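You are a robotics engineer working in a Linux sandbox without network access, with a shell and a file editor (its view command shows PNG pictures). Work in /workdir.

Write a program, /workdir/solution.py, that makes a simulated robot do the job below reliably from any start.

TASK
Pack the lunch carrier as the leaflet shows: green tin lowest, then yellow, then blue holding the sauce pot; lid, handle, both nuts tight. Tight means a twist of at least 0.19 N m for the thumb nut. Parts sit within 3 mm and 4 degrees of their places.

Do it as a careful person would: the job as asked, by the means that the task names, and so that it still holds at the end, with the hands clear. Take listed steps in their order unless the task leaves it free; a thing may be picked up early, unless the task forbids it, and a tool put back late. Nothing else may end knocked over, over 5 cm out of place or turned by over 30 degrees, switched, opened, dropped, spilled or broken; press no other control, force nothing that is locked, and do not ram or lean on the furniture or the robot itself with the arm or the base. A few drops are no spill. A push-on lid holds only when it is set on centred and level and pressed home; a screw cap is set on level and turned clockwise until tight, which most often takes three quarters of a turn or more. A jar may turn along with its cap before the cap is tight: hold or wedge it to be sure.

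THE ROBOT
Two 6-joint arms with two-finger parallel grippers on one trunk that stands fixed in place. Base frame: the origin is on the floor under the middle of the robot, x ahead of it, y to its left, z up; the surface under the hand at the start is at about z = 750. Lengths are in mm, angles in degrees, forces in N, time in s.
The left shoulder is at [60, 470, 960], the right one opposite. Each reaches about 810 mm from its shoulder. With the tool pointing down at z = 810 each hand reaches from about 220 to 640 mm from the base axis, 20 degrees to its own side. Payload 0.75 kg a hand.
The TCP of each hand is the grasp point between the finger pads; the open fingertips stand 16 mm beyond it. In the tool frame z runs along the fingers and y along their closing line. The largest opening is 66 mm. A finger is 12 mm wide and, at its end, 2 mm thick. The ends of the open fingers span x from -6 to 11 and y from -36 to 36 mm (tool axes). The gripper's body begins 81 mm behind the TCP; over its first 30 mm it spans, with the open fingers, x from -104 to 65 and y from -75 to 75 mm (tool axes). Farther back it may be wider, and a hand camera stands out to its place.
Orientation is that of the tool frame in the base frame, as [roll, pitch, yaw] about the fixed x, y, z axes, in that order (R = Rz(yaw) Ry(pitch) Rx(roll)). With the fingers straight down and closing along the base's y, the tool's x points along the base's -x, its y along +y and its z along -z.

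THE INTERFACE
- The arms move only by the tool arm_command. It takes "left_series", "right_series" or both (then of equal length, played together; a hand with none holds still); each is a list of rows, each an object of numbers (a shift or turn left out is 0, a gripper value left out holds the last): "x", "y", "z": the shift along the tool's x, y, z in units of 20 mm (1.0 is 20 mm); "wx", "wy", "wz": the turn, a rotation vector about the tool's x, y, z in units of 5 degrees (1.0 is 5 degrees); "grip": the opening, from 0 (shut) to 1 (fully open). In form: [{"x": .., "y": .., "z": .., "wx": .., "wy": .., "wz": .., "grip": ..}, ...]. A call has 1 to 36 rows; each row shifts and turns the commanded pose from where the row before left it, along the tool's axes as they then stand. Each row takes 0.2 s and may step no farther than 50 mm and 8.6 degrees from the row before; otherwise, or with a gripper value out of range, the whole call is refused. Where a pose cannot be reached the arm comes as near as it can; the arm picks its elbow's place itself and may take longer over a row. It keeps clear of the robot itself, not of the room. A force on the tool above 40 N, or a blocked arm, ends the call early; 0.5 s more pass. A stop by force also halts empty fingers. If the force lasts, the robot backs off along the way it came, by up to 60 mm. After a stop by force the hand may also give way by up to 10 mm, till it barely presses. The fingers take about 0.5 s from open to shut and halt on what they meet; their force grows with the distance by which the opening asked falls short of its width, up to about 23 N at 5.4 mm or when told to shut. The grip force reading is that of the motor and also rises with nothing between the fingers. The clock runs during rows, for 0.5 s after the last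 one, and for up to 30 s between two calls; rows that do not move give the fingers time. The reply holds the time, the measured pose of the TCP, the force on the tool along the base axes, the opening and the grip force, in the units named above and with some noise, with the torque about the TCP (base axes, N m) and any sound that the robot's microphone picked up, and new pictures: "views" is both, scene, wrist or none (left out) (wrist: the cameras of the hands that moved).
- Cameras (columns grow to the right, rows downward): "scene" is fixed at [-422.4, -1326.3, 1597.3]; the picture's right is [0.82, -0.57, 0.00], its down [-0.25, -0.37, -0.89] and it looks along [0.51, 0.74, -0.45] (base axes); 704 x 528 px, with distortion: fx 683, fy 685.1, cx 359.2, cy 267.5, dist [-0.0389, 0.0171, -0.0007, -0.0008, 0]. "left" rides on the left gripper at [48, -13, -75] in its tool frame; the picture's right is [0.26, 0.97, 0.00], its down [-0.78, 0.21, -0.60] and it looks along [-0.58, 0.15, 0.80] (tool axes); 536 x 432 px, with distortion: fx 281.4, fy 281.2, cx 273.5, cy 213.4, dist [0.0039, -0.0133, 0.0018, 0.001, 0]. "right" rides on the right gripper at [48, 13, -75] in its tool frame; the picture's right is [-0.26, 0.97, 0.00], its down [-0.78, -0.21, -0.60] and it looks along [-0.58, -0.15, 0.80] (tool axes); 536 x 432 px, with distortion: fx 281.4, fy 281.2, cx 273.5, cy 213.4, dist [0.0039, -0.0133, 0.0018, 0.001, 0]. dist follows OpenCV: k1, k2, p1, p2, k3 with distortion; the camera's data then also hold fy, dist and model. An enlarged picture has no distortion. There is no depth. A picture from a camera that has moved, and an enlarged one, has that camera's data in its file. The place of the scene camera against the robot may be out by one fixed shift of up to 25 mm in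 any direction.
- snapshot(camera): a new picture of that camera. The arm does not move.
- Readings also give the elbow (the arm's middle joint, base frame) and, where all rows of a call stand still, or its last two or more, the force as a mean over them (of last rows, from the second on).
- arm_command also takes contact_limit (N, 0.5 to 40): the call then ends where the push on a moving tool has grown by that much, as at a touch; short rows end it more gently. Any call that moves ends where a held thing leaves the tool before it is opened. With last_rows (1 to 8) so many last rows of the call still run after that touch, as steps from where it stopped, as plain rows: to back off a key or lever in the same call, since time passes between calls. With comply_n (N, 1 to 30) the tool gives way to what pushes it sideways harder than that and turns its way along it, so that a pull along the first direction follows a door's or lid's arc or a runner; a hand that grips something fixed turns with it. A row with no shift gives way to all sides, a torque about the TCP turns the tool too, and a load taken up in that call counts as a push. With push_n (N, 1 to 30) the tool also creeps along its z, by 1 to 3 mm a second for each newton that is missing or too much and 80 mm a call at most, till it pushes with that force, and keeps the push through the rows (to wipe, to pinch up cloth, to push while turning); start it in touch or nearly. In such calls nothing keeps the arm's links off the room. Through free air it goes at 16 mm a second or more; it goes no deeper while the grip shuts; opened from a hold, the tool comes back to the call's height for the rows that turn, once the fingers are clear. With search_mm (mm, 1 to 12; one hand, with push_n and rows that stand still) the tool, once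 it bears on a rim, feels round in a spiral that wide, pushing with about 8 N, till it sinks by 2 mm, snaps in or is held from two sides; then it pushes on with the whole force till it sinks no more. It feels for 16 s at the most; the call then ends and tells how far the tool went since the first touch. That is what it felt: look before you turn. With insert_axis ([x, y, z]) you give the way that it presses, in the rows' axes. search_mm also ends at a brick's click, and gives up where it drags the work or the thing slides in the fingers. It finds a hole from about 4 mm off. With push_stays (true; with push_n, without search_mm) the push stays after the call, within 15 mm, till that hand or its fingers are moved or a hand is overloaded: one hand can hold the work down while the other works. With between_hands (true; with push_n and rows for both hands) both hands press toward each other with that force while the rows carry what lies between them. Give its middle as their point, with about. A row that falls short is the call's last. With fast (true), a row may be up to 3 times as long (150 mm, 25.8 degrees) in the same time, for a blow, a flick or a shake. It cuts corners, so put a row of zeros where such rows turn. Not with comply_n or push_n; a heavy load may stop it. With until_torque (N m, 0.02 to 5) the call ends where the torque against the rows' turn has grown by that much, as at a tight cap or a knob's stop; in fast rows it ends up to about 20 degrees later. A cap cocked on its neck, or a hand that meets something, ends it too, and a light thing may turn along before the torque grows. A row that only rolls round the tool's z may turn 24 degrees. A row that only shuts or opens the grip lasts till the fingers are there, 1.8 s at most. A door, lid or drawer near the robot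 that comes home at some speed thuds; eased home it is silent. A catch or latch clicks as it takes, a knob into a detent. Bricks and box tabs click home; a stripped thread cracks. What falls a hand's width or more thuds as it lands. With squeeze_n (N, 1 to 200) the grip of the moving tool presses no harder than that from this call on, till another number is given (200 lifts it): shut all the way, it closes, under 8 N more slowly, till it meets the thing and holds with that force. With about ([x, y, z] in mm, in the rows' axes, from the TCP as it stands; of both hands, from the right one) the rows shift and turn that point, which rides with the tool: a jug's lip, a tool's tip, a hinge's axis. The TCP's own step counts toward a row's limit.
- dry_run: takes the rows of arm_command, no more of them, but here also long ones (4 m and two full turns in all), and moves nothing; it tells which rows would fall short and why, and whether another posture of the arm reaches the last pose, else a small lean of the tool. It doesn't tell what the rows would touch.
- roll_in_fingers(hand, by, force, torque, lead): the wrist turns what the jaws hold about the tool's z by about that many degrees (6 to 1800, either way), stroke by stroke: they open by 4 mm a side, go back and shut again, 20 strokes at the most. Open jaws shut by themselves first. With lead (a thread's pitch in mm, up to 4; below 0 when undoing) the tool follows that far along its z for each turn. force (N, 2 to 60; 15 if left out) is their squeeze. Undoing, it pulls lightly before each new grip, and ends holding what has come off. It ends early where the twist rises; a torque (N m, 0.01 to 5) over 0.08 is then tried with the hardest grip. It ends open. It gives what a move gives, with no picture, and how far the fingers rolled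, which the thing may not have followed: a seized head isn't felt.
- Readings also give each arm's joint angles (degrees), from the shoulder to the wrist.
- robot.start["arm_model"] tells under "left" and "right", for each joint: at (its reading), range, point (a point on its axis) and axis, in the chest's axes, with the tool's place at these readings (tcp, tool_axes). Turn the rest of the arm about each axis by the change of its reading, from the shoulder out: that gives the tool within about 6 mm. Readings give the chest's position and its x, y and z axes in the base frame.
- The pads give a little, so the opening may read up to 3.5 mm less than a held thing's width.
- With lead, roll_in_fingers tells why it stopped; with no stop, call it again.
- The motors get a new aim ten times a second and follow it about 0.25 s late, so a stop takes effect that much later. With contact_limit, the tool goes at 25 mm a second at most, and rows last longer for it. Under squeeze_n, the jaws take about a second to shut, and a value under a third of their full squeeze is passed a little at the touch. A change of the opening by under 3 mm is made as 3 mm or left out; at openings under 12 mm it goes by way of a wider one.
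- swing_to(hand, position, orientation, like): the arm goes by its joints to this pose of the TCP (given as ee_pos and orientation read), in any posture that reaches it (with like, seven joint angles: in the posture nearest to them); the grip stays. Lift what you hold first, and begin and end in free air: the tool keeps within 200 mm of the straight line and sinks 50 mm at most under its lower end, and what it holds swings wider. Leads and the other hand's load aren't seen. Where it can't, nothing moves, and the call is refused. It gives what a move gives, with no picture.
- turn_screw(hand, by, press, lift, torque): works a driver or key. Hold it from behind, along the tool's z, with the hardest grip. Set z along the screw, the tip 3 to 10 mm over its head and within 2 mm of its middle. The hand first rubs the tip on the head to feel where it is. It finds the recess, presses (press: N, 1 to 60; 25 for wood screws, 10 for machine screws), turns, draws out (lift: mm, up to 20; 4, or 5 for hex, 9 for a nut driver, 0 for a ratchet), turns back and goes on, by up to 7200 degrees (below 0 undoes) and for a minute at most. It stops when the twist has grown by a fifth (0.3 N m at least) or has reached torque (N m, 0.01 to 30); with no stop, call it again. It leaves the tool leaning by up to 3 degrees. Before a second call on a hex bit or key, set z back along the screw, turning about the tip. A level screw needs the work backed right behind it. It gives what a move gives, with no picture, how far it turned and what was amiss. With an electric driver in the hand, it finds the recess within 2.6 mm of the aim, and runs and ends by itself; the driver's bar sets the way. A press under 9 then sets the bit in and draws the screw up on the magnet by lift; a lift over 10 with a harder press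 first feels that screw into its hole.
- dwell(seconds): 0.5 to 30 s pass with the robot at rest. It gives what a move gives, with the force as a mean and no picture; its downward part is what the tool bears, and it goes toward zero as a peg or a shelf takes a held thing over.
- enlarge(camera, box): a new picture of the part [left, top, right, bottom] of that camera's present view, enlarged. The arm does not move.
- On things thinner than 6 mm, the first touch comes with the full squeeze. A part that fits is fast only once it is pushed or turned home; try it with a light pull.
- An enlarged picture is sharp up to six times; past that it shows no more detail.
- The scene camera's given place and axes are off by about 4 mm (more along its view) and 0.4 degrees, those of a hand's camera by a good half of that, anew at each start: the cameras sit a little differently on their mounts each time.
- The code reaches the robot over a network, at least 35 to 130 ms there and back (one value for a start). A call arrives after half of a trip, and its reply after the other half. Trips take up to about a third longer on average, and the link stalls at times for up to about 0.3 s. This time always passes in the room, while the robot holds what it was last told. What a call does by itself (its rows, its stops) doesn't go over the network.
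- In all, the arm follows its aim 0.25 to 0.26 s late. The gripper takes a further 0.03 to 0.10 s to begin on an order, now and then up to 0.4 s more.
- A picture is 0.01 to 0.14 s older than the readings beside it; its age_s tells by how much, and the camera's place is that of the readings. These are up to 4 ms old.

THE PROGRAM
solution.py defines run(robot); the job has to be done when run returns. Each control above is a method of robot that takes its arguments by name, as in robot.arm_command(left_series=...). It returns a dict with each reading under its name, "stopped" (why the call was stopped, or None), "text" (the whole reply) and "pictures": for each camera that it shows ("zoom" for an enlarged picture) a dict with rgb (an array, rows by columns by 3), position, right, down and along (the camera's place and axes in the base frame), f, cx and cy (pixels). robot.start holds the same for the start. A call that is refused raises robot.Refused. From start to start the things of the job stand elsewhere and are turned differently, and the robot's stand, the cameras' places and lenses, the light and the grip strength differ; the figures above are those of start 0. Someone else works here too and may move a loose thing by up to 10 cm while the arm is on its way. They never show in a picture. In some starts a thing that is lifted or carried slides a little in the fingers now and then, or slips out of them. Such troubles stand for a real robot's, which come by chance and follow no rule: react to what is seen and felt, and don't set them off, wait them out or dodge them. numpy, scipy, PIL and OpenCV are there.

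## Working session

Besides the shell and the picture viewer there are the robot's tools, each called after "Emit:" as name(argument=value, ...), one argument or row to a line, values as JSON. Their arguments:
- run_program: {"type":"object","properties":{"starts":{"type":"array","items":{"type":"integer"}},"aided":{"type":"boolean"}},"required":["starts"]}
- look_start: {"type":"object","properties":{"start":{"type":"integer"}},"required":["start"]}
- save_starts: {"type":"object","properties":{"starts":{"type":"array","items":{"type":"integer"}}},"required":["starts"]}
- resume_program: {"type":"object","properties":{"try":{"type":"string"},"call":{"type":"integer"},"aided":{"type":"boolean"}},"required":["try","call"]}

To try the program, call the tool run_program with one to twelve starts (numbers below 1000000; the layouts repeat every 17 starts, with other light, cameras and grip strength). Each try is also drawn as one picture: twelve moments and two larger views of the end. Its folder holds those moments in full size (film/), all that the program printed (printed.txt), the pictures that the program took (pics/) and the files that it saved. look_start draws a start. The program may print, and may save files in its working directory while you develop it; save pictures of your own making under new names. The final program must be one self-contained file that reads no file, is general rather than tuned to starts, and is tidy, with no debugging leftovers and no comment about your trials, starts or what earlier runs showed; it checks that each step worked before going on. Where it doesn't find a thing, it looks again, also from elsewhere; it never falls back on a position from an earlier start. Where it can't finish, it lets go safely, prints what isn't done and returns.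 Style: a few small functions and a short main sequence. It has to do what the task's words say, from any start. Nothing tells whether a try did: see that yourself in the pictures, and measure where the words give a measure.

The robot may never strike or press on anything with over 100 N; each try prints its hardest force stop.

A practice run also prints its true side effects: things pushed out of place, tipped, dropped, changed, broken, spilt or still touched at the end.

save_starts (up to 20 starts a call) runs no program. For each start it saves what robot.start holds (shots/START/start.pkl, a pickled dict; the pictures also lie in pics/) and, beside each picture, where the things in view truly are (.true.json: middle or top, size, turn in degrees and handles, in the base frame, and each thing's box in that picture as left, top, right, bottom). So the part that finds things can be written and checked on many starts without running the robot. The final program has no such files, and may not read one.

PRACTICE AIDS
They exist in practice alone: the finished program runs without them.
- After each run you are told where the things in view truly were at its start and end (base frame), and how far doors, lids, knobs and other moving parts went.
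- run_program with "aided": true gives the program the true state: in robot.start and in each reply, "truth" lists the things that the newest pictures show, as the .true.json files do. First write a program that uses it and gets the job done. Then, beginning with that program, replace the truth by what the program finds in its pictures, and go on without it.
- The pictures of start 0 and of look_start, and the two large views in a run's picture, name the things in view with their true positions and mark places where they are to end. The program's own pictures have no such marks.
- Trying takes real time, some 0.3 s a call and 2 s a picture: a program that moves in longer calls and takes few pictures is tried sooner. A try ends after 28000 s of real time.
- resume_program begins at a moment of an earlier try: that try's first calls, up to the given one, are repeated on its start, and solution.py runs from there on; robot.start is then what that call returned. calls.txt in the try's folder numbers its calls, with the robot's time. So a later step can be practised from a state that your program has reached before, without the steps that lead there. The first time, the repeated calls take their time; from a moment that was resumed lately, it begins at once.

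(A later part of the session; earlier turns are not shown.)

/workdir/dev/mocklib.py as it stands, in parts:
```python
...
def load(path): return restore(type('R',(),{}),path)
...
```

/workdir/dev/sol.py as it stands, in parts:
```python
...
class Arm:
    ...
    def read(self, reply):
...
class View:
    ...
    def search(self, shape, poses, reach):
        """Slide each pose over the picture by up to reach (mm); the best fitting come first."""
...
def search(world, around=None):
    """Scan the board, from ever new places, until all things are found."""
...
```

```bash
cd /workdir; cat src/j_*.py src/k_*.py
```

```text
# ------------------------------------------------------------------------------ handling


def go_to(world, arm, T):
    q = arm.joints(T)
    if q is None:
        raise Trouble(f"out of the {arm.side} arm's reach")
    arm.realign()
    travel(world, arm, q)
    arm.check_load()


def rise(arm, height=LIFT):
    arm.follow([lifted(arm, arm.goal, h) for h in np.arange(5, max(height, 5) + 1, 5)])


def trim(arm, miss, across, along):
    """Ease the tool on until it misses by no more than so many mm across and in height.

    miss gives the sideways misses and, last, that in height.  The wrist, which has little
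    friction, makes up for the former, and the shoulder for the latter.
    """
    for attempt in range(20):
        error, patience = miss(arm.q), 1.07 ** attempt
        level = abs(error[-1]) < along * patience
        if level and abs(error[:-1]).max() < across * patience:
            return
        J = np.transpose([(miss(arm.q + joint / 10) - error) * 10 for joint in np.eye(6)])
        step, wrist = DIP * (0 if level else -0.85 * error[-1] / J[-1, 1]), J[:-1, 3:]
        step[3:] = inv(wrist.T @ wrist + 0.1 * np.eye(3)) @ -wrist.T @ (error + J @ step)[:-1]
        arm.ease(np.clip(step, -2, 2))
        arm.check_load()
    raise Trouble(f"the {arm.side} hand does not get to its place")


def come_down(arm, T):
    """Bring the empty fingers down to a pose."""
    arm.glide(raised(T, 20), 6)
    arm.glide(raised(T, 1), 4, learn=0)
    trim(arm, lambda q: apply(arm.tool(q) - T, 10 * Z), 1, 1.3)


def approach(world, thing, hold):
    """Take a last look at a thing and bring the open fingers down round it."""
    arm, planned = hold.arm, standing(thing) @ hold.grasp
    arm.grip(opening_for(thing.shape))
    go_to(world, arm, raised(planned, LIFT))
    if not look(world, arm, thing):
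        raise Lost(thing)
    tool = standing(thing) @ hold.grasp
    if norm(six(inv(planned) @ tool)) > 8:
        raise Trouble(f"the {thing.name} has moved")
    come_down(arm, tool)
    return tool


def pick(world, thing, hold):
    """Grip a thing and lift it."""
    arm = hold.arm
    park(world, arm.other)
    tool = approach(world, thing, hold)
    arm.grip(0)
    arm.load = thing
    world.put(thing, thing.where(), arm)
    arm.check_load()
    arm.glide(raised(tool, 25))
    arm.glide(raised(tool, LIFT))
    arm.check_load()


def release(world, arm, thing, holder=None):
    arm.load = None
    world.put(thing, thing.where(), holder)
    arm.grip(opening_for(thing.shape))


def set_down(world, arm, tool):
    """Bring the tool to a pose at which its load stands on the board, and let go."""
    thing = arm.load
    go_to(world, arm, raised(tool, LIFT))
    arm.glide(raised(tool, 15))
    arm.glide(raised(tool, -1), 3, learn=0)
    arm.check_load()
    release(world, arm, thing)
    arm.glide(raised(tool, LIFT), 8)
    world.put(thing, laid(thing.shape, thing.where()))
    if not look(world, arm, thing):
        raise Lost(thing)


def shift(world, thing, choices, wanted=(), depth=2):
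    """Make the first of some moves that can be made, or first move away what lies in its way.

    wanted lists the places that are being cleared.  Tells whether anything has been moved.
    """
    for hold, blockers in islice(choices, 8):
        if not blockers:
            review(world, [t for t in world.loose() if norm((t.where() - hold.place)[:2, 3]) < 200])
            pick(world, thing, hold)
            set_down(world, hold.arm, hold.place @ hold.grasp)
            return True
        if clear_away(world, blockers[0], [*wanted, (thing.shape, hold.place)], depth - 1):
            return True
    return not wanted and make_room(world, thing)


def clear_away(world, thing, places, depth):
    """Move a thing off some places (shape and pose).  So many others in a row may make way."""
    def cost(poses, crowd):
        taken = [overlap(thing.shape, poses, *place) for place in [*places, (FRAME, world.site)]]
        return BARRED * sum(taken) + (2 if depth else BARRED) * crowd

    return shift(world, thing, moves(world, thing, cost), places, depth)


def make_room(world, thing):
    """Move away one of the parts that lie close round a thing."""
    place = TIN, thing.where()
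    others = [part for part in world.parts if part is not thing and not part.holder]
    near = [part for part in others if overlap(part.shape, part.where(), *place)]
    return any(clear_away(world, part, [place], depth) for depth in (1, 2) for part in near)


# ------------------------------------------------------------------------------- the job

SEATS = {"green tin": 6.3, "yellow tin": 44.4, "blue tin": 82.5, "sauce pot": 12.4,
         "lid": 120.6, "handle": 140.6, "nut": 149}  # heights over the foot of the part's base
RING_TOP = 20
HOVER = 30
STROKE = 310  # by which the wrist turns a nut at a time
PITCH = 1
THREAD = 5.3  # left to go after the stroke that starts a nut
TIGHT, UTMOST = 0.21, 0.4  # twists in N m


def seats(world, part):
    """The poses in its base at which a part may end.  The first nut takes the rod on the right."""
    place = SEATS[part.name] * Z
    if part.shape is NUT:
        taken = [nut.local()[0, 3] for nut in world.stacked()[6:] if nut is not part]
        place -= np.copysign(ROD_X, [*taken, world.frame.where()[1, 0]][0]) * X
    return [pose(place, yaw * Z) for yaw in range(0, 360, 60 if part.shape.small else 180)]


def entry_height(part):
    """How far above its seat a part meets the rods, or the pot its ring."""
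    return (RING_TOP if part.shape is POT else ROD_TOP) - SEATS[part.name] - HOLE_FOOT[part.shape]


@contextmanager
def foreseeing(world, site, part):
    """Plan for a while as if the frame stood at a site and it were this part's turn."""
    before = [(thing, thing.local, thing.holder) for thing in world.things]
    world.frame.local = Guess(site.copy)
    for earlier in world.parts[:world.parts.index(part)]:
        if earlier in world.loose():
            earlier.local = Guess(seats(world, earlier)[0].copy)
            earlier.holder = world.base(earlier)
    try:
        yield
    finally:
        for thing, local, holder in before:
            thing.local, thing.holder = local, holder


def fitting(world, part, holds):
    """Those of the holds by which a part can be put in its place, the best first."""
    goals = [world.base(part).where() @ seat for seat in seats(world, part)]
    upright = [h for h in holds if part.shape is not NUT or angle(h.grasp[:3, 2], -Z) < 1]
    return usable(world, part, upright, goals, entry_height(part) + HOVER)


def direct_holds(world, part):
    """The holds that take a part from where it lies straight to its place."""
    return fitting(world, part, takes(world, part)) if part.flat or not part.shape.small else []


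def relays(world, part, site, roundabout=True):
    """Moves of a part to where a direct hold brings it to the frame at a site.

    Roundabout moves follow: to where a hand that could fit the part can at least get it,
    or just nearer to the robot.
    """
    def suits(T):
        with foreseeing(world, site, part):
            return usable(world, part, gives, [T], spare=2 * SPARE)

    with foreseeing(world, site, part):
        gives = fitting(world, part, all_holds(world, part))
    yield from moves(world, part, lambda poses, crowd: crowd + 2 * strain(gives, poses)
                     + BARRED * overlap(part.shape, poses, FRAME, site), suits)
    if roundabout:
        arms = {hold.arm for hold in gives} - {hold.arm for hold in takes(world, part)}
        gets = [hold for hold in all_holds(world, part) if hold.arm in arms]
        yield from moves(world, part, lambda poses, crowd: crowd + strain(gets, poses),
                         lambda T: usable(world, part, gets, [T], spare=2 * SPARE))
        far = norm(part.where()[:2, 3]) - 100
        yield from moves(world, part, lambda poses, crowd:
                         crowd + BARRED * (norm(poses[:, :2, 3], axis=1) > far))


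def workable(world, site, spare=SPARE + 2):
    """Whether at a site one hand can turn each nut from above while the other holds the carrier."""
    nuts = [site @ pose((x, 0, SEATS["nut"])) for x in (ROD_X, -ROD_X)]
    with foreseeing(world, site, world.parts[6]):
        return (norm(six(inv(site) @ laid(FRAME, site))) < 3
                and rods_in_reach(world, site, 3 * (spare - SPARE))
                and all(list(lug_holds(world, T, spare)) for T in nuts))


def choose_site(world):
    """Choose where the frame is to stand: best between the arms, with a rod toward each."""
    def cost(poses, crowd):
        farther = np.max([reach(arm, poses) for arm in world.arms], 0, initial=585)
        askew = poses[:, 0, 0] ** 2
        return BARRED * ~rods_in_reach(world, poses, 6) + crowd + farther / 25 + 3 * askew

    review(world, world.things)
    world.site = world.frame.where()
    if workable(world, world.site):
        return True
    for hold, _ in moves(world, world.frame, cost, lambda T: workable(world, T)):
        world.site = hold.place
        return True
    raise Trouble("no place for the frame within reach")


def prepare(world, part):
    """Move a low part now if the packed frame would later be in the way of getting it."""
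    site = world.site
    with foreseeing(world, site, part):
        if not overlap(part.shape, part.where(), FRAME, site):
            if direct_holds(world, part) or any(relays(world, part, site, roundabout=False)):
                return True
    return not shift(world, part, relays(world, part, site))


def place_frame(world):
    """Take a step toward having the frame at its site; tells whether it is there now."""
    def cost(poses, _):
        return norm((poses - world.site)[:, :2] * (ROD_X, 0, 0, 1), axis=(1, 2)) / 8

    if workable(world, world.frame.where(), SPARE):
        return True
    if not shift(world, world.frame, moves(world, world.frame, cost, lambda T: workable(world, T))):
        raise Trouble("no place for the frame within reach")
    world.loosen_frame()
    review(world, [world.frame])
    return False


def tool_for(world, part, seat, height):
    """The tool pose that holds a part at a height above its seat."""
    return world.base(part).where() @ raised(seat, height) @ inv(part.local())


def off_seat(world, part, seat):
    """How far a part is beside its seat, how far above it, and how much it is tilted."""
    T = inv(world.base(part).where() @ seat) @ part.where()
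    points = np.outer((1, -1), X) * ROD_X * (not part.shape.small)
    return norm((apply(T, points) - points)[:, :2], axis=1).max(), T[2, 3], angle(T[:3, 2], Z)


def line_up(world, arm, part, seat):
    """Hold a part so that a dip of the shoulder alone will take its holes onto the rods."""
    entry = entry_height(part)
    arm.glide(tool_for(world, part, seat, entry + HOVER - 5))
    measure(world, arm.other, part)
    holes = np.outer((1, -1), X) * ROD_X * (not part.shape.small) + HOLE_FOOT[part.shape] * Z
    dip = DIP * np.degrees(1 / reach(arm, part.where()))

    def miss(q):
        ends = apply(world.base(part).where() @ raised(seat, entry), holes)
        now, then = (apply(arm.tool(p) @ part.local(), holes) - ends for p in (q, q + dip))
        landing = now + (then - now) * now[:, 2:] / (now - then)[:, 2:]
        return np.r_[landing[:, :2].flat, now[:, 2].min() - 6]

    tool = tool_for(world, part, seat, entry)
    arm.glide(arm.tool(arm.line(tool, tool, 1)[0] - 18 * dip), learn=0)
    for within in (1, 0.3):
        trim(arm, miss, within, 2.5)
        look(world, arm.other, part)
    trim(arm, miss, 0.6, 3.5)
    return dip


def jiggle(arm, size):
    """Move the tool to and fro by its wrist, so that its load drops into place."""
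    star = arm.sway(ring(size, 0, count=7)[np.arange(8) * 3 % 7, :2])
    arm.follow([*(arm.goal + star.repeat(2, axis=0)), arm.goal], learn=0)


def seated(world, part, seat):
    limits = (4, 3, 3.5) if part.shape.small else (2.6, 1.5, 1.7)
    return np.less(off_seat(world, part, seat), limits).all()


def settle(world, arm, part, seat):
    """Shake a part into its seat, let go, and see that it is there."""
    for size in (2, 3, 4, 5):
        arm.grip(0)
        jiggle(arm, size)
        release(world, arm, part, world.base(part))
        if not (part.shape.small and look(world, arm, part) and seated(world, part, seat)):
            measure(world, arm.other, part)
        if seated(world, part, seat):
            world.fasten(part, seat)
            return arm.glide(raised(arm.tool(arm.goal), entry_height(part) + HOVER), 8)
    raise Trouble(f"the {part.name} does not sit right")


def slide_on(world, arm, part, seat):
    """Thread a part on the rods, see that they have gone in, and let it down along them."""
    entry = entry_height(part)
    for _ in range(5):
        dip = line_up(world, arm, part, seat)
        for _ in range(2):
            arm.ease(dip * max(0, off_seat(world, part, seat)[1] - entry + 10))
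        seen = look(world, arm if part.shape.small else arm.other, part)
        _, start, tilt = off_seat(world, part, seat)
        if seen and start + min(part.shape.size, ROD_X) * np.radians(tilt) < entry - 4:
            for height in np.linspace(start, min(start, 8), int(abs(start) / 30) + 2)[1:]:
                arm.glide(tool_for(world, part, seat, height), 4, learn=0.6)
            arm.glide(tool_for(world, part, seat, -5), 3, learn=0)
            return settle(world, arm, part, seat)
    raise Trouble(f"the {part.name} does not go in")


def wound_back(arm, T, grasp):
    """The turn about a nut's axis, at pose T, that leaves the wrist a full stroke to go."""
    return pose(turn=(arm.sign * arm.solve(T @ grasp)[5] + STROKE / 2) * Z)


def on_rod(world, nut):
    beside, height, _ = off_seat(world, nut, seats(world, nut)[0])
    return beside < 9 and height < entry_height(nut) - 4


def start_nut(world, arm, nut, seat):
    """Press a nut on the end of its rod and turn it until it sinks onto the thread."""
    for _ in range(5):
        dip = line_up(world, arm, nut, seat)
        arm.ease(dip * (off_seat(world, nut, seat)[1] - entry_height(nut) + 9))
        arm.roll(STROKE / 2, dip)
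        arm.check_load()
        look(world, arm, nut)
        if on_rod(world, nut):
            release(world, arm, nut, world.frame)
            return rise(arm)
        arm.roll(-STROKE / 2, -4 * dip)
        rise(arm)
    raise Trouble("the nut does not go on its rod")


def fit_part(world, part):
    """Take one step toward having the part in its place; tells whether it is there now."""
    if part in world.stacked():
        return part.fast or part.shape is NUT or refit(world, part)
    if not (world.stacked() or place_frame(world)):
        return False
    for hold in direct_holds(world, part):
        seat = inv(world.base(part).where()) @ hold.place
        if part.shape is NUT:
            seat = seat @ wound_back(hold.arm, hold.place, hold.grasp)
        pick(world, part, hold)
        go_to(world, hold.arm, tool_for(world, part, seat, entry_height(part) + HOVER))
        (start_nut if part.shape is NUT else slide_on)(world, hold.arm, part, seat)
        return True
    if not shift(world, part, relays(world, part, world.frame.where())):
        raise Trouble(f"no way to bring the {part.name} to the frame")
    return False


def refit(world, part):
    """Go back to a part that is on the frame but has not been seen to sit right."""
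    seat = max(seats(world, part), key=lambda T: T[:3, 0] @ part.local()[:3, 0])
    for hold in takes(world, part):
        park(world, hold.arm.other)
        approach(world, part, hold)
        settle(world, hold.arm, part, seat)
        return True
    raise Trouble(f"no way to take hold of the {part.name}")


def on_thread(world, nut):
    """Set the guess of a nut's height by how far it has been turned, which may move the frame."""
    height = SEATS["nut"] + max(0, THREAD - PITCH * nut.turned / 360)
    world.fasten(nut, pose((np.copysign(ROD_X, nut.local()[0, 3]), 0, height)))
    world.loosen_frame()


def reach_for(world, arm, nut):
    """Bring the fingers round a nut on its rod, ready for a stroke."""
    grasp = grasps(NUT)[0]
    on_thread(world, nut)
    approach(world, nut, Hold(arm, wound_back(arm, nut.where(), grasp) @ grasp))


def stroke(world, arm, nut, turn, twist):
    """Turn a nut on and wind back; tells whether the turn was cut short by that much twist."""
    lead = DIP * np.degrees(PITCH * turn / 360 / reach(arm, nut.where()))
    arm.grip(0)
    if abs(arm.width + 1.5 - GRIP_WIDTH[NUT]) > 2.5:
        raise Trouble("the fingers have missed the nut")
    arm.roll(turn - STROKE / 2, lead, until_torque=twist)
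    turned = arm.sign * arm.goal[5] + STROKE / 2
    nut.turned += turned
    arm.grip(opening_for(NUT))
    arm.roll(-STROKE / 2, learn=0.5)
    on_thread(world, nut)
    look(world, arm, nut)
    trim(arm, lambda q: apply(arm.tool(q) - nut.where() @ grasps(NUT)[0], PAD), 1.3, 1.5)
    return turned < turn - 0.5


def run_down(world, nut):
    """Turn a nut nearly home.  Tight too early, it would lever up the other end of the lid."""
    arm = world.nearer_arm(nut.where()[:3, 3])
    park(world, arm.other)
    reach_for(world, arm, nut)
    while PITCH * nut.turned / 360 < THREAD - 1.4:
        if stroke(world, arm, nut, STROKE, TIGHT):
            break
    rise(arm)
    look(world, arm, world.mark(world.frame), 25)
    return True


def screw_on(world, nut):
    return fit_part(world, nut) and run_down(world, nut)


def lug_holds(world, T, spare, askew=0):
    """Tool poses that grip a lug of the carrier below the sweep of the hand on a nut at T."""
    arm, lid = world.nearer_arm(T[:3, 3]).other, world.parts[4]
    holds = [Hold(arm, pose(grasp[:3, 3], askew * Z) @ pose(-grasp[:3, 3]) @ grasp)
             for grasp in grasps(LID, (45, 60, 75, 88)) if abs(grasp[1, 1]) > 0.9]
    for hold in usable(world, lid, holds, [raised(lid.where(), h) for h in (-22, -60)], 0, spare):
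        tool = hold.place @ hold.grasp
        x, y, z = apply(inv(T) @ tool, hand_shape(OPEN).skin).T
        clear = (np.hypot(x, y) > np.minimum(25 + 0.8 * z, 125)).all()
        if clear and arm.joints(tool @ pose(-LIFT * Z)) is not None:
            yield tool


@contextmanager
def carrier_held(world, arm, nut):
    """Keep the carrier from turning along with a nut for a while."""
    tool = next((tool for askew in (0, 7, -7, 14, -14)
                 for tool in lug_holds(world, nut.where(), SPARE, askew)), None)
    if tool is None:
        raise Trouble("no way to hold the carrier")
    arm.grip(opening_for(LID))
    go_to(world, arm, tool @ pose(-LIFT * Z))
    arm.glide(tool @ pose(-20 * Z))
    arm.glide(tool, 4, learn=0)
    trim(arm, lambda q: apply(arm.tool(q) - tool, PAD), 1.5, 3)
    arm.grip(0)
    try:
        if arm.width < GRIP_WIDTH[LID] / 2:
            raise Lost(world.frame)
        yield
    finally:
        arm.grip(opening_for(LID))
        arm.glide(tool @ pose(-LIFT * Z))


def nip_up(world, arm, nut):
    """Turn a snug nut on, as the twist is felt only roughly; tells whether it is tight then.

    The strokes are short, since a nut rolls out of fingers that slip on it for long.
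    """
    return any(stroke(world, arm, nut, 30, twist) for twist in [UTMOST] * 4 + [TIGHT])


def tighten(world, nut):
    arm = world.nearer_arm(nut.where()[:3, 3])
    park(world, arm)
    measure(world, arm.other, world.parts[4])
    with carrier_held(world, arm.other, nut):
        reach_for(world, arm, nut)
        tight = any(stroke(world, arm, nut, STROKE, TIGHT) and nip_up(world, arm, nut)
                    for _ in range(6))
        rise(arm)
    if not tight:
        raise Trouble("the nut does not get tight")
    if PITCH * nut.turned / 360 < THREAD - 2.5:
        raise Trouble("the nut has jammed before it is home")
    return True
```

```bash
cd /workdir; cat src/l_*.py; cat dev/ed.py dev/mk.py dev/mocklib.py; cat tmp/x116.py; cat tmp/x122.py
```

```text
# ---------------------------------------------------------------- when something goes wrong


def put_aside(world, arm):
    """Set what a hand holds down at the nearest free spot."""
    thing = arm.load
    poses, crowd = spots(world, thing)
    hold = Hold(arm, inv(thing.local()), roll=arm.q[5])
    for T in islice(cheapest(poses, BARRED * crowd + detour(thing, poses)), 300):
        for move in usable(world, thing, [hold], turns_of(thing.shape, T)):
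            return set_down(world, arm, move.place @ move.grasp)
    raise Trouble(f"no room to set down the {thing.name}")


def over_frame(world, part):
    return norm((part.where() - world.frame.where())[:2, 3]) < ROD_X + 15


def back_off(world, arm):
    """Open a hand that holds no load, and lift it clear of the rods and of what is round it."""
    if not arm.load and arm.opening == 0:
        arm.grip(min(OPEN, arm.width + 12))
    height = LIFT
    if arm.load in world.parts and over_frame(world, arm.load):
        height = BOARD_TOP + ROD_TOP + HOVER - arm.load.where()[2, 3]
    if arm.opening != OPEN and arm.reading[2, 3] < BOARD_TOP + 230:
        rise(arm, height)


def find_carrier(world):
    """Find the packed frame again, up to a hand's width from where it was."""
    mark = world.mark(world.frame)
    centre = apply(mark.where(), mark.shape.middle)
    for arm in (world.nearer_arm(centre), world.nearer_arm(centre).other) * 2:
        park(world, arm.other)
        face(world, arm, centre, [(mark, mark.where())], (45, 80), (300, 360))
        if look_round(world, arm, mark):
            return
    raise Lost(world.frame)


def find_again(world, thing):
    """Look for a lost thing: on the frame, if it may have fallen there, and then on the board."""
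    if world.stacked() and thing in (world.frame, *world.stacked()):
        find_carrier(world)
        if thing is world.frame or thing.fast and (thing.shape is not NUT or thing.turned):
            return
    place = thing.where()[:3, 3]
    if thing.holder and thing in world.parts and over_frame(world, thing):
        seat = raised(seats(world, thing)[0], THREAD * (thing.shape is NUT))
        world.put(thing, world.base(thing).where() @ seat, world.base(thing))
        with suppress(Trouble):
            review(world, [thing])
            return
    thing.local, thing.holder, thing.fast = None, None, False
    search(world, place)


def recover(world, trouble):
    """Get the hands free and clear, and find again what was lost."""
    lost = trouble.thing if isinstance(trouble, Lost) and trouble.thing.local else None
    for arm in world.arms:
        if arm.load and (not arm.holds_load() or arm.load.shape is NUT and on_rod(world, arm.load)):
            arm.load = None
        back_off(world, arm)
    for thing in world.things:
        if thing.holder in world.arms and thing.holder.load:
            park(world, thing.holder.other)
            put_aside(world, thing.holder)
        elif thing.holder in world.arms:
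            find_again(world, thing)
    if lost and (lost in world.loose() or lost in world.stacked()):
        find_again(world, lost)
    search(world)
    if world.setbacks > 1 and not lost:
        review(world, world.loose())


def persist(world, step, *arguments):
    """Repeat a step until it tells that it is done, recovering from what goes wrong."""
    trouble, world.setbacks = None, 0
    for _ in takewhile(lambda _: world.setbacks < 7, range(16)):
        try:
            if trouble:
                recover(world, trouble)
            trouble = None
            if step(world, *arguments):
                return True
        except (Trouble, world.robot.Refused) as error:
            trouble, world.setbacks = error, world.setbacks + 1
            print(error)
    return False


def withdraw(world):
    for arm in world.arms:
        park(world, arm)
    return True


def plan(world):
    """The steps of the job, each with its name, its function and the part that it is about."""
    yield "find the parts", survey
    yield "choose a place for the frame", choose_site
    *parts, first, second = world.parts
    yield from ((f"lay the {part.name} ready", prepare, part) for part in world.parts[3:])
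    yield from ((f"put on the {part.name}", fit_part, part) for part in parts)
    yield "screw on the first nut", screw_on, first
    yield "screw on the second nut", screw_on, second
    yield "tighten the second nut", tighten, second
    yield "tighten the first nut", tighten, first


def run(robot):
    world = World(robot)
    steps = plan(world)
    for name, *step in steps:
        if not persist(world, *step):
            print("Not done: " + "; ".join([name, *(later for later, *_ in steps)]))
            with suppress(Trouble):
                recover(world, None)
    persist(world, withdraw)
def _p(f):
    import glob;return f if '/' in f else glob.glob('/workdir/src/'+f+'_*.py')[0]
def sub(f,a,b,cnt=1):
    f=_p(f);s=open(f).read();assert a in s,(f,a);open(f,'w').write(s.replace(a,b,cnt))
def between(f,a,b,new):
    f=_p(f);s=open(f).read();i=s.index(a);j=s.index(b,i+1) if b else len(s);open(f,'w').write(s[:i]+new+s[j:])
import glob,sys
def source(): return ''.join(open(f).read() for f in sorted(glob.glob('/workdir/src/[a-z]_*.py')))
if __name__=='__main__':
    s=source()
    open('/workdir/dev/sol.py','w').write(s)
    for f in sys.argv[1:]: s+='\n\n'+open('/workdir/dev/'+f).read()
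    open('/workdir/solution.py','w').write(s.rstrip()+'\n')
# kinematic dry run of the planner on the true layouts
import sys; sys.path.insert(0,'/workdir/dev')
from off import *
import json
def layout(s):
    seen={}
    for f in glob.glob(f'/workdir/shots/{s}/pics/*.true.json'):
        d=json.load(open(f))
        for t in (d if isinstance(d,list) else d.get('things',d)): seen[(t['name'],tuple(t['centre']))]=t
    return list(seen.values())
def follow(a,path,learn=1,**k): a.q=a.goal=path[-1];a.reading=a.links(a.q)[5];a.rows=getattr(a,'rows',0)+len(path)
def grip(a,o,**k): a.opening=o;a.width=o or 22
def check(a):
    if a.load: a.width=GRIP_WIDTH[a.load.shape]
Arm.realign=lambda a:0;Arm.follow=follow;Arm.grip=grip;Arm.check_load=check
def look(w,a,t,reach=0): s=(w.frame if t.fast else t).sights;s[len(s)]=1;t.flat=t.where()[2,2]>.995;return True
sol.look=look
out=[]
_pick=sol.pick
def pick(w,t,m):
    out.append('%s:%s%d>(%d,%d,%d)'%(t.name.split()[0],m.arm.side[0],angle(m.grasp[:3,2],-Z),*six(m.place)[[0,1,5]]) if m.place[2,3]<760 else '%s:%s%d'%(t.name.split()[0].upper(),m.arm.side[0],angle(m.grasp[:3,2],-Z)));_pick(w,t,m)
sol.pick=pick
def stroke(w,a,n,turn,tw): n.turned+=turn;return n.turned>1900
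sol.stroke=stroke
_go=sol.go_to
def go_to(w,a,T):
    if angle(T[:3,2],-Z)>44.5 and not a.load: out.append('hold:%s%d'%(a.side[0],angle(T[:3,2],-Z)))
    _go(w,a,T)
sol.go_to=go_to

_d=open('/workdir/dev/dbg.py').read();G={}
exec(_d[_d.index('def restore'):_d.index("wrap('choose_site'")])
def load(path): return restore(type('R',(),{}),path)
def setup(s,jig=0):
    rng=np.random.default_rng(s);st=pickle.load(open(f'/workdir/shots/{s%17}/start.pkl','rb'));w=World(type('R',(),{'start':st}));out.clear()
    TT=layout(s%17);b=[t for t in TT if 'bamboo' in t['name']][0];w.put(w.board,pose([*b['centre'][:2],758],(b['yaw']+90)*Z))
    for a in w.arms: w.belief.x[a.errors[12:15]]=rng.normal(0,5,3)*(s>16)
    for t in TT:
        for th in w.missing():
            if t['name'].replace(' food','').endswith(th.name) and 'pitcher' not in t['name']:
                T=pose(t['centre'],t['tilt']*np.sign(t['centre'][0]-b['centre'][0])*Y)@pose(-t['size'][2]/2*Z,t['yaw']*Z);w.put(th,T);look(w,0,th);break
    if jig:
        th=w.things[rng.integers(9)]
        for _ in range(50):
            T=pose(np.r_[rng.uniform(-jig,jig,2),0])@th.where()
            if not in_the_way(w,th,T) and abs(T[0,3]-b['centre'][0])<115: w.put(th,T);look(w,0,th);break
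    for a in w.arms: park(w,a)
    w.parts[6:]=sorted(w.parts[6:],key=lambda n:n.where()[1,3])
    return w
sm=lambda hs:sorted({h.arm.side[0]+'%d'%round(angle(h.grasp[:3,2],-Z)) for h in hs})
import sys; sys.path.insert(0,'/workdir/dev')
from mocklib import *
import re
cps=sorted(int(re.findall(r'cp_(\d+)',f)[0]) for f in glob.glob('runs/044_start116/cp_*'))
for cp in [c for c in cps if c>560][:2]:
    w=load(f'runs/044_start116/cp_{cp}.pkl');p=w.parts[7];arm=w.arms[0]
    print(cp,six(w.frame.where()).round(1),six(p.where()).round(),p.flat)
    g=fitting(w,p,all_holds(w,p));t=takes(w,p)
    print(' takes',sm(t),[round(h.roll) for h in t if h.grasp[2,2]<-.99],'gives',sm(g),sorted({round(h.roll) for h in g}),'direct',len(direct_holds(w,p)))
    T=w.frame.where()@seats(w,p)[0];cloud=w.cloud(p,*w.arms)
    print(' reach',reach(arm,T),[(round(arm.solve(T@gr)[5]),round(room_for(w,arm,NUT,T@gr,43,cloud),1)) for gr in grasps(NUT)[:24]])
w=load('runs/044_start120/cp_205.pkl');f=w.frame
print(six(w.site),workable(w,w.site),workable(w,w.site,SPARE),sm(takes(w,f)),[(t.name,six(t.where()).round()[[0,1,5]].tolist()) for t in w.things])
print([[reach(a,w.site@pose(x*X)).round(1) for x in (68,-68)] for a in w.arms])
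w=load('runs/044_start120/cp_205.pkl');print(choose_site(w),six(w.site))
import sys; sys.path.insert(0,'/workdir/dev')
from mocklib import *
w=load('runs/044_start122/cp_642.pkl');p=w.parts[7]
print(six(p.where()).round(),p.where()[:3,2].round(2),six(standing(p)).round(),p.flat)
t=takes(w,p);print(sm(t),len(t))
with w.imagining(w.things[:8]): t=takes(w,p);print(sm(t),len(t))
```

```bash
cd /workdir; cat tmp/drift.py; cat dev/log.py | head -80; cat dev/dbg.py; cat dev/mock.py; cat dev/mockall.sh
```

```text
import sys; sys.path.insert(0,'/workdir/dev')
import pickle,glob,re,numpy as np
for d in sorted(glob.glob('runs/039_*')+glob.glob('runs/04[34]_*')):
    row=[]
    for n,tag in re.findall(r'^ *(\d+) +\d+ == checkpoint (start_nut|run_down|fit_part nut|tighten|END)',open(d+'/dbg.txt').read(),re.M):
        S=pickle.load(open(f'{d}/cp_{n}.pkl','rb'));T=S['things'][0][0]
        if T is None: continue
        yaw=np.degrees(np.arctan2(T[1,0],T[0,0]))%180
        if not row: y0=yaw;row.append('%d,%d,%d'%(T[0,3],T[1,3],yaw))
        else: row.append('%s%+.0f'%(tag[0],yaw-y0))
    print(d[5:8],d[14:],' '.join(row))
import pickle, time, os, sys
np.set_printoptions(precision=2,suppress=True,linewidth=200)
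cv2.setNumThreads(1)
try:
    import threadpoolctl; threadpoolctl.threadpool_limits(1)
except Exception: pass
T0=time.time();LIMIT=5400
class Log:
    def __init__(s,robot): s.r=robot;s.start=robot.start;s.Refused=robot.Refused;s.f=open('log.pkl','wb');s.n=0;s.t=0;s.dump('start',{},robot.start)
    def dump(s,name,kw,r):
        pickle.dump((s.n,name,kw,{k:(v if k!='pictures' else {c:{a:(b if a!='rgb' else cv2.imencode('.jpg',b,[1,97,cv2.IMWRITE_JPEG_SAMPLING_FACTOR,cv2.IMWRITE_JPEG_SAMPLING_FACTOR_444])[1]) for a,b in p.items()} for c,p in v.items()}) for k,v in r.items()}),s.f);s.f.flush()
    def __getattr__(s,name):
        def call(**kw):
            if time.time()-T0>LIMIT: raise RuntimeError('real time')
            t0=time.time();r=getattr(s.r,name)(**kw);r['real']=time.time()-t0;s.n+=1;s.t=r.get('time_s',s.t);s.last=r;s.dump(name,kw,r)
            return r
        return call
import traceback
DBG=open('dbg.txt','w');G={}
def D(*a):
    r=G.get('r');print('%4d %6.0f'%(r.n,r.t) if r else '',*a,file=DBG,flush=True)
def truth_of(thing):
    T=thing.where();c=apply(T,(0,0,{TIN:21.3,LID:10,HANDLE:22.7,FRAME:81,NUT:7,POT:11.5}[thing.shape]))
    tt=[t for t in getattr(G['r'],'last',{}).get('truth') or [] if t['name'].replace(' food','').endswith(thing.name) and 'pitcher' not in t['name']]
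    if not tt: return ''
    t=min(tt,key=lambda t:norm(c-t['centre']))
    yaw=np.degrees(np.arctan2(T[1,0],T[0,0]))
    return 'err %s yaw %.1f tilt %.1f/%s z %s'%((c-t['centre']).round(1),(yaw-t['yaw']+90)%180-90 if not thing.shape.small else 0,angle(T[:3,2],Z),t['tilt'],t['foot_top_z'])
def draw(v,sh,T,k=1):
    im=cv2.resize(v.rgb,None,fx=k,fy=k,interpolation=cv2.INTER_CUBIC)
    try: _,P,U,N=v.outline(sh,T)
    except Trouble: return im
    d,w=v.match(U,N,2)
    for u,n,dd,ww in zip(U,N,d,w):
        t=np.array([n[1],-n[0]])*1.5;f=lambda p:tuple(int(x) for x in ((p+.5)*k-.5)*16)
        cv2.line(im,f(u-t),f(u+t),(0,255,255) if ww>0 and abs(dd)<1 else (255,0,255),1,cv2.LINE_AA,4)
    return im
os.makedirs('fits',exist_ok=True)
def wrap(name,before=None,after=None,owner=None):
    f=getattr(owner,name) if owner else globals().get(name)
    if f is None: return
    def g(*a,**k):
        if before: before(*a,**k)
        try: r=f(*a,**k)
        except Trouble as e:
            if not hasattr(e,'told'): e.told=1;D('!!',name,e)
            raise
        if after: after(r,*a,**k)
        return r
    setattr(owner,name,g) if owner else globals().__setitem__(name,g)
def fit_after(r,v,sh,T): G.setdefault('fits',[]).append(r)
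def find_before(v,sh,poses,*a,**k): G['fits']=[]
def find_after(r,v,sh,poses,*a,**k):
    b=r or max(G['fits'],key=lambda f:f.share,default=None)
    cv2.imwrite('fits/%04d%s.jpg'%(G['r'].n,'' if r else '_no'),draw(v,sh,b.T if b else poses[0])[...,::-1],[1,85])
    nm=lambda sh:([k for k,s in globals().items() if s is sh]+[o for o in range(70) if hand_shape(o) is sh])[0];C=inv(v.T)
    with open('sights.pkl','ab') as f: pickle.dump((G['r'].n,nm(sh),v.T,C@poses[0],b and (C@b.T,b.share),[(nm(s),C@T) for s,T in v.bodies]),f)
    if not r: D('  no fit',[k for k,s in globals().items() if s is sh][0],poses[0][:3,3].round(),b and '%.2f/%d'%(b.share,b.count))
wrap('fit',None,fit_after,View);wrap('find',find_before,find_after,View)
def note_after(r,w,a,t,v,f): D('  saw' if r else '  REFUSED %s'%six(inv(t.where())@v.where()@inv(v.T)@f.T).round(1),t.name,a.side[0],'%.2f/%d'%(f.share,f.count),'n',len((w.frame if t.fast else t).sights),'flat' if t.flat else '',t.where()[:3,3].round(1),truth_of(t))
wrap('note',None,note_after)
def checkpoint(w,tag=''):
    b=w.belief;cov=cho_solve(b.equations()[0],np.eye(len(b.x))[:,:48])[:48]
    ref=lambda h:None if h is None else 'frame' if h is w.frame else 'blue' if h is w.parts[2] else h.side
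    S=dict(site=w.site,n=G['r'].n,x=b.x[:48],cov=cov,start=G['start'],board=w.board.local and w.board.where(),
      things=[(t.local and t.local(),ref(t.holder),{k:dict(enumerate(v.values())) if k=='sights' else v for k,v in vars(t).items() if k not in ('local','holder','shape')}) for t in [w.frame,*w.parts]],
      arms=[({k:getattr(a,k) for k in ('aim','goal','way','bias','opening','sights','q','reading','width','posture')},a.load and [w.frame,*w.parts].index(a.load)) for a in w.arms])
    pickle.dump(S,open('cp_%d.pkl'%G['r'].n,'wb'));D('== checkpoint',tag,'cpu %.0f'%time.process_time(),'unknowns',len(b.x))
def restore(robot,path):
    S=pickle.load(open(path,'rb'));robot.start=G['start']=S['start'];robot.n=S['n'];w=World(robot);b=w.belief
    info=inv(S['cov'])-np.diag(b.sigma**-2);e,V=np.linalg.eigh(info);e=np.maximum(e,1e-6);A=np.sqrt(e)[:,None]*V.T
    m=np.linalg.solve(A.T@A,inv(S['cov'])@S['x']);b.x[:48]=S['x'];b.facts.append([lambda:A@(b.x[:48]-m),np.arange(48),A])
    w.put(w.board,S['board']);w.site=S.get('site')
    for a,(d,l) in zip(w.arms,S['arms']): vars(a).update(d);a.load=None if l is None else w.things[l]
    for t,(T,h,d) in zip(w.things,S['things']):
        vars(t).update(d);t.holder={None:None,'frame':w.frame,'blue':w.parts[2],'left':w.arms[0],'right':w.arms[1]}[h]
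        t.local=None if T is None else b.near(T,ON_RODS if t.fast else np.repeat((1,.5) if t.sights else (15,15),3))
    return w
wrap('choose_site',lambda w:checkpoint(w,'choose_site'),lambda r,w:D('SITE',six(w.site).round()))
wrap('fit_part',lambda w,p:checkpoint(w,'fit_part '+p.name))
for _n in ('slide_on','start_nut'): wrap(_n,lambda w,a,p,*r,_n=_n:checkpoint(w,_n+' '+p.name))
for _n in ('run_down','tighten'): wrap(_n,lambda w,p,_n=_n:checkpoint(w,_n+' '+p.name))
def roll_after(r,a,to,*x,**k):
    L=G['r'].last;D(' roll',a.side[0],'q6 %.0f'%(a.q[5]*a.sign),apply(a.reading,PAD).round(1),'w',a.width,'F',L.get(a.side+'_contact_force'),'Mz',L.get(a.side+'_torque')[2])
wrap('roll',None,roll_after,Arm)
wrap('pick',lambda w,t,m:D('PICK',t.name,m.arm.side,'lean %.0f'%angle(m.grasp[:3,2],-Z),six(m.grasp)[:3].round(),'->',six(m.place).round()),lambda r,w,t,m:D(' held',m.arm.width))
wrap('trim',lambda *a,**k:G.__setitem__('n0',G['r'].n),lambda r,a,m,*x,**k:D(' trimmed in',G['r'].n-G['n0'],m(a.q).round(1),'w',a.width))
wrap('off_seat',None,lambda r,w,p,s:D(' off_seat',p.name,np.round(r,1)))
wrap('scan',lambda w,a,c,s:D('SCAN',a.side,c.round()))
wrap('release',lambda w,a,*h:D(' let go',a.width))
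wrap('recover',lambda w,e:checkpoint(w,'RECOVER %s'%e))
for _n in ('face','travel','measure','shift','plan_fitting','set_down','line_up','lower','search'): wrap(_n)
wrap('send',owner=Arm)
wrap('stroke',None,lambda r,w,a,n,t,tw:D(' stroke %.0f %.2f%s'%(n.turned,tw,'*' if r else '')))
wrap('realign',lambda a:G.update(q0=a.q,p0=a.reading[:3,3],n1=G['r'].n),lambda r,a:(norm(a.reading[:3,3]-G['p0'])>5 or abs(a.q-G['q0']).max()>2 or G['r'].n==G['n1']) and D(' realign',a.side[0],G['r'].n-G['n1'],(a.reading[:3,3]-G['p0']).round(1),(a.q-G['q0']).round(1)),Arm)
wrap('survey',None,lambda r,w:D('SURVEYED board',six(w.board.where()).round(1),*['\n   '+str(w.belief.x[a.errors].round(1)) for a in w.arms]))
wrap('__init__',lambda w,r:G.update(w=w),owner=World)
_run=run
def run(robot):
    if time.time()-os.path.getmtime('/workdir/solution.py')>3600: return print('late')
    fresh=len(robot.start.get('pictures') or {})>2;robot=G['r']=Log(robot);G['start']=robot.start
    try:
        if fresh: return _run(robot)
        globals()['robot']=robot;exec(open('/workdir/dev/resume.py').read(),globals())
    except Exception: D(traceback.format_exc());print(traceback.format_exc()[-120:])
    finally: checkpoint(G['w'],'END')
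MOV=open('mov.txt','w')
def follow_after(r,a,path,*x,**k): print(G['r'].n,a.side[0],len(path),'goal',a.goal.round(1),'miss',(a.q-a.goal).round(2),'bias',a.bias.round(2),'way',a.way.astype(int),'tcp',(a.where()-a.tool(a.goal))[:3,3].round(1),file=MOV,flush=True)
wrap('follow',None,follow_after,Arm)
import sys; sys.path.insert(0,'/workdir/dev')
from mocklib import *
jig=float(os.environ.get('JIG',0))
for s in map(int,sys.argv[1:]):
    t0=time.time();w=setup(s,jig)
    try:
        choose_site(w)
        for part in w.parts[3:]:
            for k in range(8):
                if prepare(w,part): break
            else: raise Trouble('too many')
        for part in w.parts:
            for k in range(8):
                if (screw_on if part.shape is NUT else fit_part)(w,part): break
            else: raise Trouble('too many')
        for n in w.parts[:5:-1]: tighten(w,n)
        withdraw(w)
    except Trouble as e:
        import traceback
        out.append('!!! %s %s'%(e,[f.name for f in traceback.extract_tb(e.__traceback__)][1:]))
        if 'no way to bring' in str(e):
            tb=e.__traceback__
            while tb.tb_next: tb=tb.tb_next
            g=fitting(w,part,all_holds(w,part));sm=lambda hs:sorted({h.arm.side[0]+'%d'%angle(h.grasp[:3,2],-Z) for h in hs})
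            out.append('at %s takes %s gives %s'%(six(part.where()).round(),sm(takes(w,part)),sm(g)))
            if os.environ.get('X'): exec(open('/workdir/dev/x.py').read())
    print(s,len(out),' '.join(out),'| %.0fs'%(time.time()-t0),flush=True)
cd /workdir; export OMP_NUM_THREADS=1 OPENBLAS_NUM_THREADS=1
echo "$@" | tr ' ' '\n' | xargs -P2 -n1 python dev/mock.py 2>&1 | sort -n
```

```bash
cd /workdir; cat > tmp/drift2.py <<'E'
import sys; sys.path.insert(0,'/workdir/dev')
import pickle,glob,re,numpy as np
for d in sorted(glob.glob('runs/039_*')+glob.glob('runs/04[34]_*')):
    row=[]
    for n,tag in re.findall(r'^ *(\d+) +\d+ == checkpoint (fit_part green|start_nut|run_down|fit_part nut|tighten|END)',open(d+'/dbg.txt').read(),re.M):
        S=pickle.load(open(f'{d}/cp_{n}.pkl','rb'));T=S['things'][0][0]
        if T is None: continue
        sh=[np.array([60,470])+S['x'][12:14],np.array([60,-470])+S['x'][36:38]]
        rods=[T[:2,3]+e*68*T[:2,0] for e in (1,-1)];rods.sort(key=lambda r:r[1])
        re_=np.array([min(np.linalg.norm(r-s) for s in sh) for r in rods])
        yaw=np.degrees(np.arctan2(T[1,0],T[0,0]))%180
        if tag.endswith('green'): r0=re_;row=['%d,%d,%d r %d %d |'%(T[0,3],T[1,3],yaw,*re_)]
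        elif row: row.append('%s%+.0f/%+.0f'%(tag[0],*(re_-r0)))
    print(d[5:8],d[14:],' '.join(row))
E
python tmp/drift2.py; cat dev/resume.py; nproc
```

```text
039 100 414,-5,94 r 535 541 | f+0/+1 s+0/+1 r+0/+1 f+0/+6 f+0/+5 s+0/+5 r+1/+4 t+4/+5 t+5/+6 t+8/+6 E+7/+8
039 86 429,-5,91 r 542 545 | f+0/+1 s+0/+1 r-0/+2 f+3/+4 s+3/+4 r+2/+5 t+6/+10 t+8/+10 E+9/+11
039 88 369,16,89 r 525 491 | f-1/+2 s-1/+2 r-1/+1 f+2/+3 f+2/+3 s+2/+3 r+2/+3 t+6/+7 t+9/+6 E+11/+6
039 89 465,-160,110 r 496 535 | f+6/+4 s+6/+5 r+5/+4 f+7/+6 f+7/+4 s+7/+4 r+6/+6 t+3/+8 t+1/+7 E+1/+6
039 90 315,48,77 r 512 441 | f-0/+1 s-0/+1 r+0/+1 f+1/+10 f+1/+10 s+1/+10 r+1/+11 t+2/+15 t+3/+16 E+1/+18
039 91 465,-188,108 r 493 530 | f+5/+5 f+6/+5 s+6/+5 r+5/+5 f+8/+8 f+8/+8 s+8/+8 f+9/+8 f+8/+8 f+8/+8 s+8/+8 r+8/+8 t+6/+14 t+5/+17 E+7/+17
039 92 421,-2,88 r 538 541 | f+1/+1 s+1/+1 r+1/+2 f+7/+4 f+7/+4 s+7/+4 r+5/+6 t+11/+7 t+13/+7 E+14/+8
039 93 433,-113,104 r 486 553 | f-1/+2 s-1/+2 r+1/+2 f+2/+3 f+1/+3 s+1/+3 r+2/+3 t-21/-8 t-2/+7 E-2/+6
039 94 372,-15,93 r 496 522 | f+1/+0 f+1/+0 s+1/+0 r+0/+0 f-3/+8 f-3/+9 s-3/+9 r-4/+9 t-2/+10 t-0/+9 E-2/+11
039 96 379,30,74 r 537 505 | f+0/+1 s+0/+1 r+0/+2 f+5/+2 s+5/+2 r+4/+2 t+6/+4 t+8/+3 E+10/+3
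039 97 421,119,73 r 537 473 | f+2/+10 s+2/+10 r+2/+10 f+6/+8 s+6/+8 r+5/+8 t+4/+16 t+4/+18 t+5/+38 t+5/+38 t+5/+38 t+5/+37 t+6/+38 E+5/+38
039 98 375,-18,94 r 499 524 | f+1/+3 s+1/+3 r+0/+3 f-2/+10 f-1/+10 s-1/+10 r-2/+9 t+7/+11 t+9/+11 E+10/+12
043 101 436,1,83 r 549 553 | f+1/+2 s+1/+2 r+1/+2 f+6/+1 f+5/+2 s+5/+1 r+6/+1 t+9/-0 t+13/-2 t+9/-1 E+6/+1
043 102 414,-6,92 r 536 532 | f+1/+1 s+1/+1 r+0/+2 f+1/+4 f+1/+4 f+1/+4 f+1/+4 f+1/+4 f+1/+4 f+1/+4 f+1/+4 f+1/+4 E+1/+4
043 103 427,-124,105 r 476 538 | f+5/+5 s+5/+5 r+5/+5 f+5/+6 s+5/+6 r+4/+9 t-7/+8 t-6/+6 E-8/+4
043 104 433,4,92 r 546 546 | f-1/+3 f-0/+3 s-0/+3 r+0/+3 f+1/+1 s+1/+1 r+1/+3 t+5/+2 t+7/+0 E+6/-0
043 105 369,13,89 r 522 494 | f+1/+0 s+1/+0 r+1/+0 f+1/+6 f+1/+8 s+1/+8 r+3/+6 t+3/+8 t+5/+9 E+4/+10
043 106 464,-155,107 r 493 540 | f+6/+6 s+6/+6 r+6/+6 f+5/+9 f+4/+11 s+4/+11 r+3/+12 t+1/+9 t-1/+8 t-2/+7 E-2/+8
043 107 295,54,83 r 508 422 | f-2/+2 s-2/+2 r-2/+2 f-2/+8 f-2/+7 s-2/+7 r-2/+7 t-1/+13 t+1/+12 E-0/+14
043 108 469,-184,107 r 494 533 | f+4/+8 s+4/+8 r+3/+7 f+8/+8 f+7/+8 s+8/+8 r+5/+11 t+3/+12 t+2/+13 t+2/+12 E+1/+12
043 109 415,-3,85 r 529 541 | f+1/+2 s+1/+2 r+1/+1 f-3/+10 f-3/+10 s-3/+10 r-3/+9 t-2/+12 t+1/+13 t+0/+11 E-1/+14
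043 110 430,-114,103 r 483 552 | f+3/+2 s+3/+2 r+3/+2 f+1/+3 f+0/+3 s+0/+3 r+1/+3 t-2/+9 t-5/+8 E-6/+7
043 111 369,-16,95 r 497 518 | f+0/+4 f+1/+4 s+1/+4 r+0/+4 f+1/+9 f+1/+9 s+1/+9 r-1/+10 t+7/+12 t+10/+11 t+9/+13 E+8/+16
043 112 389,-1,87 r 526 516 | f+0/+0 s+0/+0 r+1/+0 f+1/-2 f+1/-2 f+1/-2 s+1/-2 r+2/-2 t+4/-3 t+7/-6 E+6/-5
044 113 377,24,74 r 533 508 | f-1/+2 s-1/+2 r-0/+2 f+1/+3 s+1/+3 r+1/+3 t+1/+5 t+2/+2 E+1/+2
044 114 422,122,70 r 535 479 | f+3/+3 s+3/+3 r+3/+2 f+9/+0 s+9/+0 r+9/-1 t+7/+3 t+8/+7 E+3/+2
044 115 371,-21,97 r 498 521 | f+2/+3 s+2/+3 r+2/+2 f+4/+5 f+4/+6 s+4/+6 r+4/+5 t+9/+4 t+10/+5 E+9/+8
044 116 430,15,75 r 542 546 | f-0/+2 s-0/+2 r+1/+1 f-2/+16 f-2/+15 f-2/+15 f-2/+15 f-2/+15 f-2/+15 f-2/+15 f-2/+15 E-2/+15
044 117 415,-3,93 r 538 540 | f+0/+1 s+0/+1 r+1/+1 f+1/+5 f+1/+5 s+1/+5 r-0/+5 t+3/+8 t+4/+10 E+1/+11
044 118 421,0,91 r 542 538 | f-1/+3 s-1/+3 r-0/+2 f+2/+6 f+1/+6 s+1/+6 r+2/+6 t+7/+9 t+9/+10 E+7/+12
044 119 414,-7,96 r 537 533 | f+1/+1 s+1/+1 r+0/+1 f+1/+8 s+1/+8 r-1/+10 t+0/+16 t+4/+17 E+0/+19
044 120 530,-38,88 r 594 642 | E-0/-0
044 121 423,0,88 r 534 545 | f+1/+1 f+1/+1 s+1/+1 r+1/+1 f+3/+8 s+3/+8 r+1/+11 t+2/+19 t+5/+21 E+3/+23
044 122 369,16,90 r 524 491 | f+1/+1 s+1/+1 r-0/+2 f+3/+6 f+2/+6 f+2/+6 f+2/+6 f+3/+6 f+3/+5 f+3/+5 f+3/+5 E+3/+5
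044 123 465,-158,112 r 499 534 | f+4/+4 s+4/+4 r+4/+4 f+6/+3 f+6/+3 s+6/+3 r+5/+5 t+4/+4 t+1/+3 t+16/+19 E+14/+18
044 124 320,54,78 r 515 440 | f-1/+1 s-1/+1 r-1/+1 f-2/+8 f-3/+8 f-3/+8 s-3/+8 r-3/+9 t-0/+9 t+1/+11 E-1/+13
w=restore(robot,'/workdir/runs/039_start97/cp_775.pkl')
nut=w.parts[7];arm=w.nearer_arm(nut.where()[:3,3])
def tq(): return round(-np.dot(robot.last[arm.side+'_torque'],arm.reading[:3,2]),3)
def st(tag):
    D(tag,[(t['centre'],t['yaw']) for t in robot.last['truth'] if ('nut' in t['name'] and norm(np.subtract(t['centre'],arm.reading[:3,3]))<60) or 'frame' in t['name']])
with carrier_held(w,arm.other,nut):
    reach_for(w,arm,nut);stroke(w,arm,nut);st('a')
    for i in range(12):
        by=30 if i else 200
        arm.grip(0);m0=tq();arm.roll(-155+by);ms=[tq()]
        if i==1:
            for k in range(4): arm.send([{}]*5);ms.append(tq())
            D(robot.last['text'][:400])
        D('stroke',i,m0,ms,arm.width,arm.other.width)
        arm.grip(opening_for(NUT));arm.roll(-155,learn=.5);on_thread(w,nut);look(w,arm,nut);st('truth')
        trim(arm, lambda q: apply(arm.tool(q) - nut.where() @ grasps(NUT)[0], PAD), 1.3, 1.5)
2
```

```bash
cd /workdir; cat > tmp/boards.py <<'E'
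import pickle,glob,re,numpy as np,collections
R=collections.defaultdict(list)
for d in sorted(glob.glob('runs/03[0-9]_*')+glob.glob('runs/04[34]_*')):
    try: t=open(d+'/dbg.txt').read()
    except: continue
    m=re.search(r'^ *(\d+) +\d+ == checkpoint choose_site',t,re.M)
    if not m: continue
    S=pickle.load(open(f'{d}/cp_{m[1]}.pkl','rb'));s=int(d.split('start')[1]);B=S['board']
    R[s%17].append('%d:(%d,%d,%.0f|%.0f,%.0f %.0f,%.0f)'%(s,B[0,3],B[1,3],np.degrees(np.arctan2(B[1,0],B[0,0])),*S['x'][12:14],*S['x'][36:38]))
for k in sorted(R): print(k,' '.join(R[k]))
E
python tmp/boards.py
```

```text
0 51:(488,-40,-1|5,-3 -3,-2) 68:(488,-40,-1|5,-4 -2,-1) 102:(486,-40,-1|4,-4 -4,-1) 119:(488,-38,0|2,-3 -3,-0)
1 52:(494,-40,-1|-1,-4 -1,1) 69:(496,-38,-1|1,-4 -2,2) 86:(496,-38,-1|1,-6 -2,2) 103:(494,-42,-1|1,-4 -1,0) 120:(496,-40,-2|1,-5 -2,2)
2 70:(490,-2,2|4,4 2,-2) 104:(494,6,2|2,8 11,1) 121:(494,2,2|1,6 10,1)
3 37:(346,48,0|-0,-3 -0,-6) 88:(346,48,0|-1,-4 -1,-6) 105:(346,46,0|0,-3 -2,-4) 122:(346,48,1|-1,-3 -1,-4)
4 55:(536,-88,1|-2,2 3,-1) 72:(540,-86,1|5,4 6,1) 89:(534,-90,1|-3,2 -0,-2) 106:(532,-86,1|-4,4 -0,-1) 123:(534,-90,1|-1,2 -1,-3)
5 56:(386,70,0|4,3 2,-0) 90:(386,66,0|3,-1 2,-2) 107:(388,68,0|2,-0 3,-0) 124:(390,70,0|5,1 7,0)
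6 74:(542,-112,0|-3,-5 -4,-1) 91:(536,-122,-1|-2,-8 -13,-6) 108:(536,-118,0|-3,-7 -12,-3)
7 58:(438,-8,0|-2,-4 -4,-2) 92:(440,-4,0|1,-1 -2,-0) 109:(440,-4,0|0,-1 1,-1)
8 76:(494,-6,-1|-2,1 2,-3) 93:(494,-4,0|-1,1 3,-3) 110:(494,-4,-1|-0,2 -1,-1)
9 94:(394,-64,0|-2,3 1,2) 111:(396,-62,0|-1,2 0,3)
10 61:(434,76,-1|1,-6 -6,-6) 78:(436,80,-1|2,-4 -3,-3) 112:(432,78,-1|1,-4 -6,-6)
11 79:(440,44,-1|-4,-2 -7,-7) 96:(442,46,0|-6,-2 -4,-8) 113:(440,40,-1|-3,-1 -9,-8)
12 63:(494,104,0|2,1 -1,-1) 80:(494,102,1|-0,1 0,-1) 97:(494,100,0|3,2 -2,-1) 114:(492,102,0|-0,2 -2,-1)
13 64:(396,-48,1|1,4 1,-3) 98:(396,-48,1|-0,3 2,-2) 115:(396,-50,0|3,3 0,-2)
14 65:(492,14,-1|2,-2 7,1) 82:(492,14,-1|1,-1 7,-1) 116:(494,14,-1|2,-1 7,1)
15 83:(442,-98,0|-4,5 -2,0) 100:(444,-100,0|-3,4 -1,-0) 117:(444,-100,0|-1,5 -1,-1)
16 84:(490,-98,-2|2,-2 1,-1) 101:(490,-96,-2|2,0 -0,-3) 118:(490,-96,-2|1,-1 -1,-0)
```

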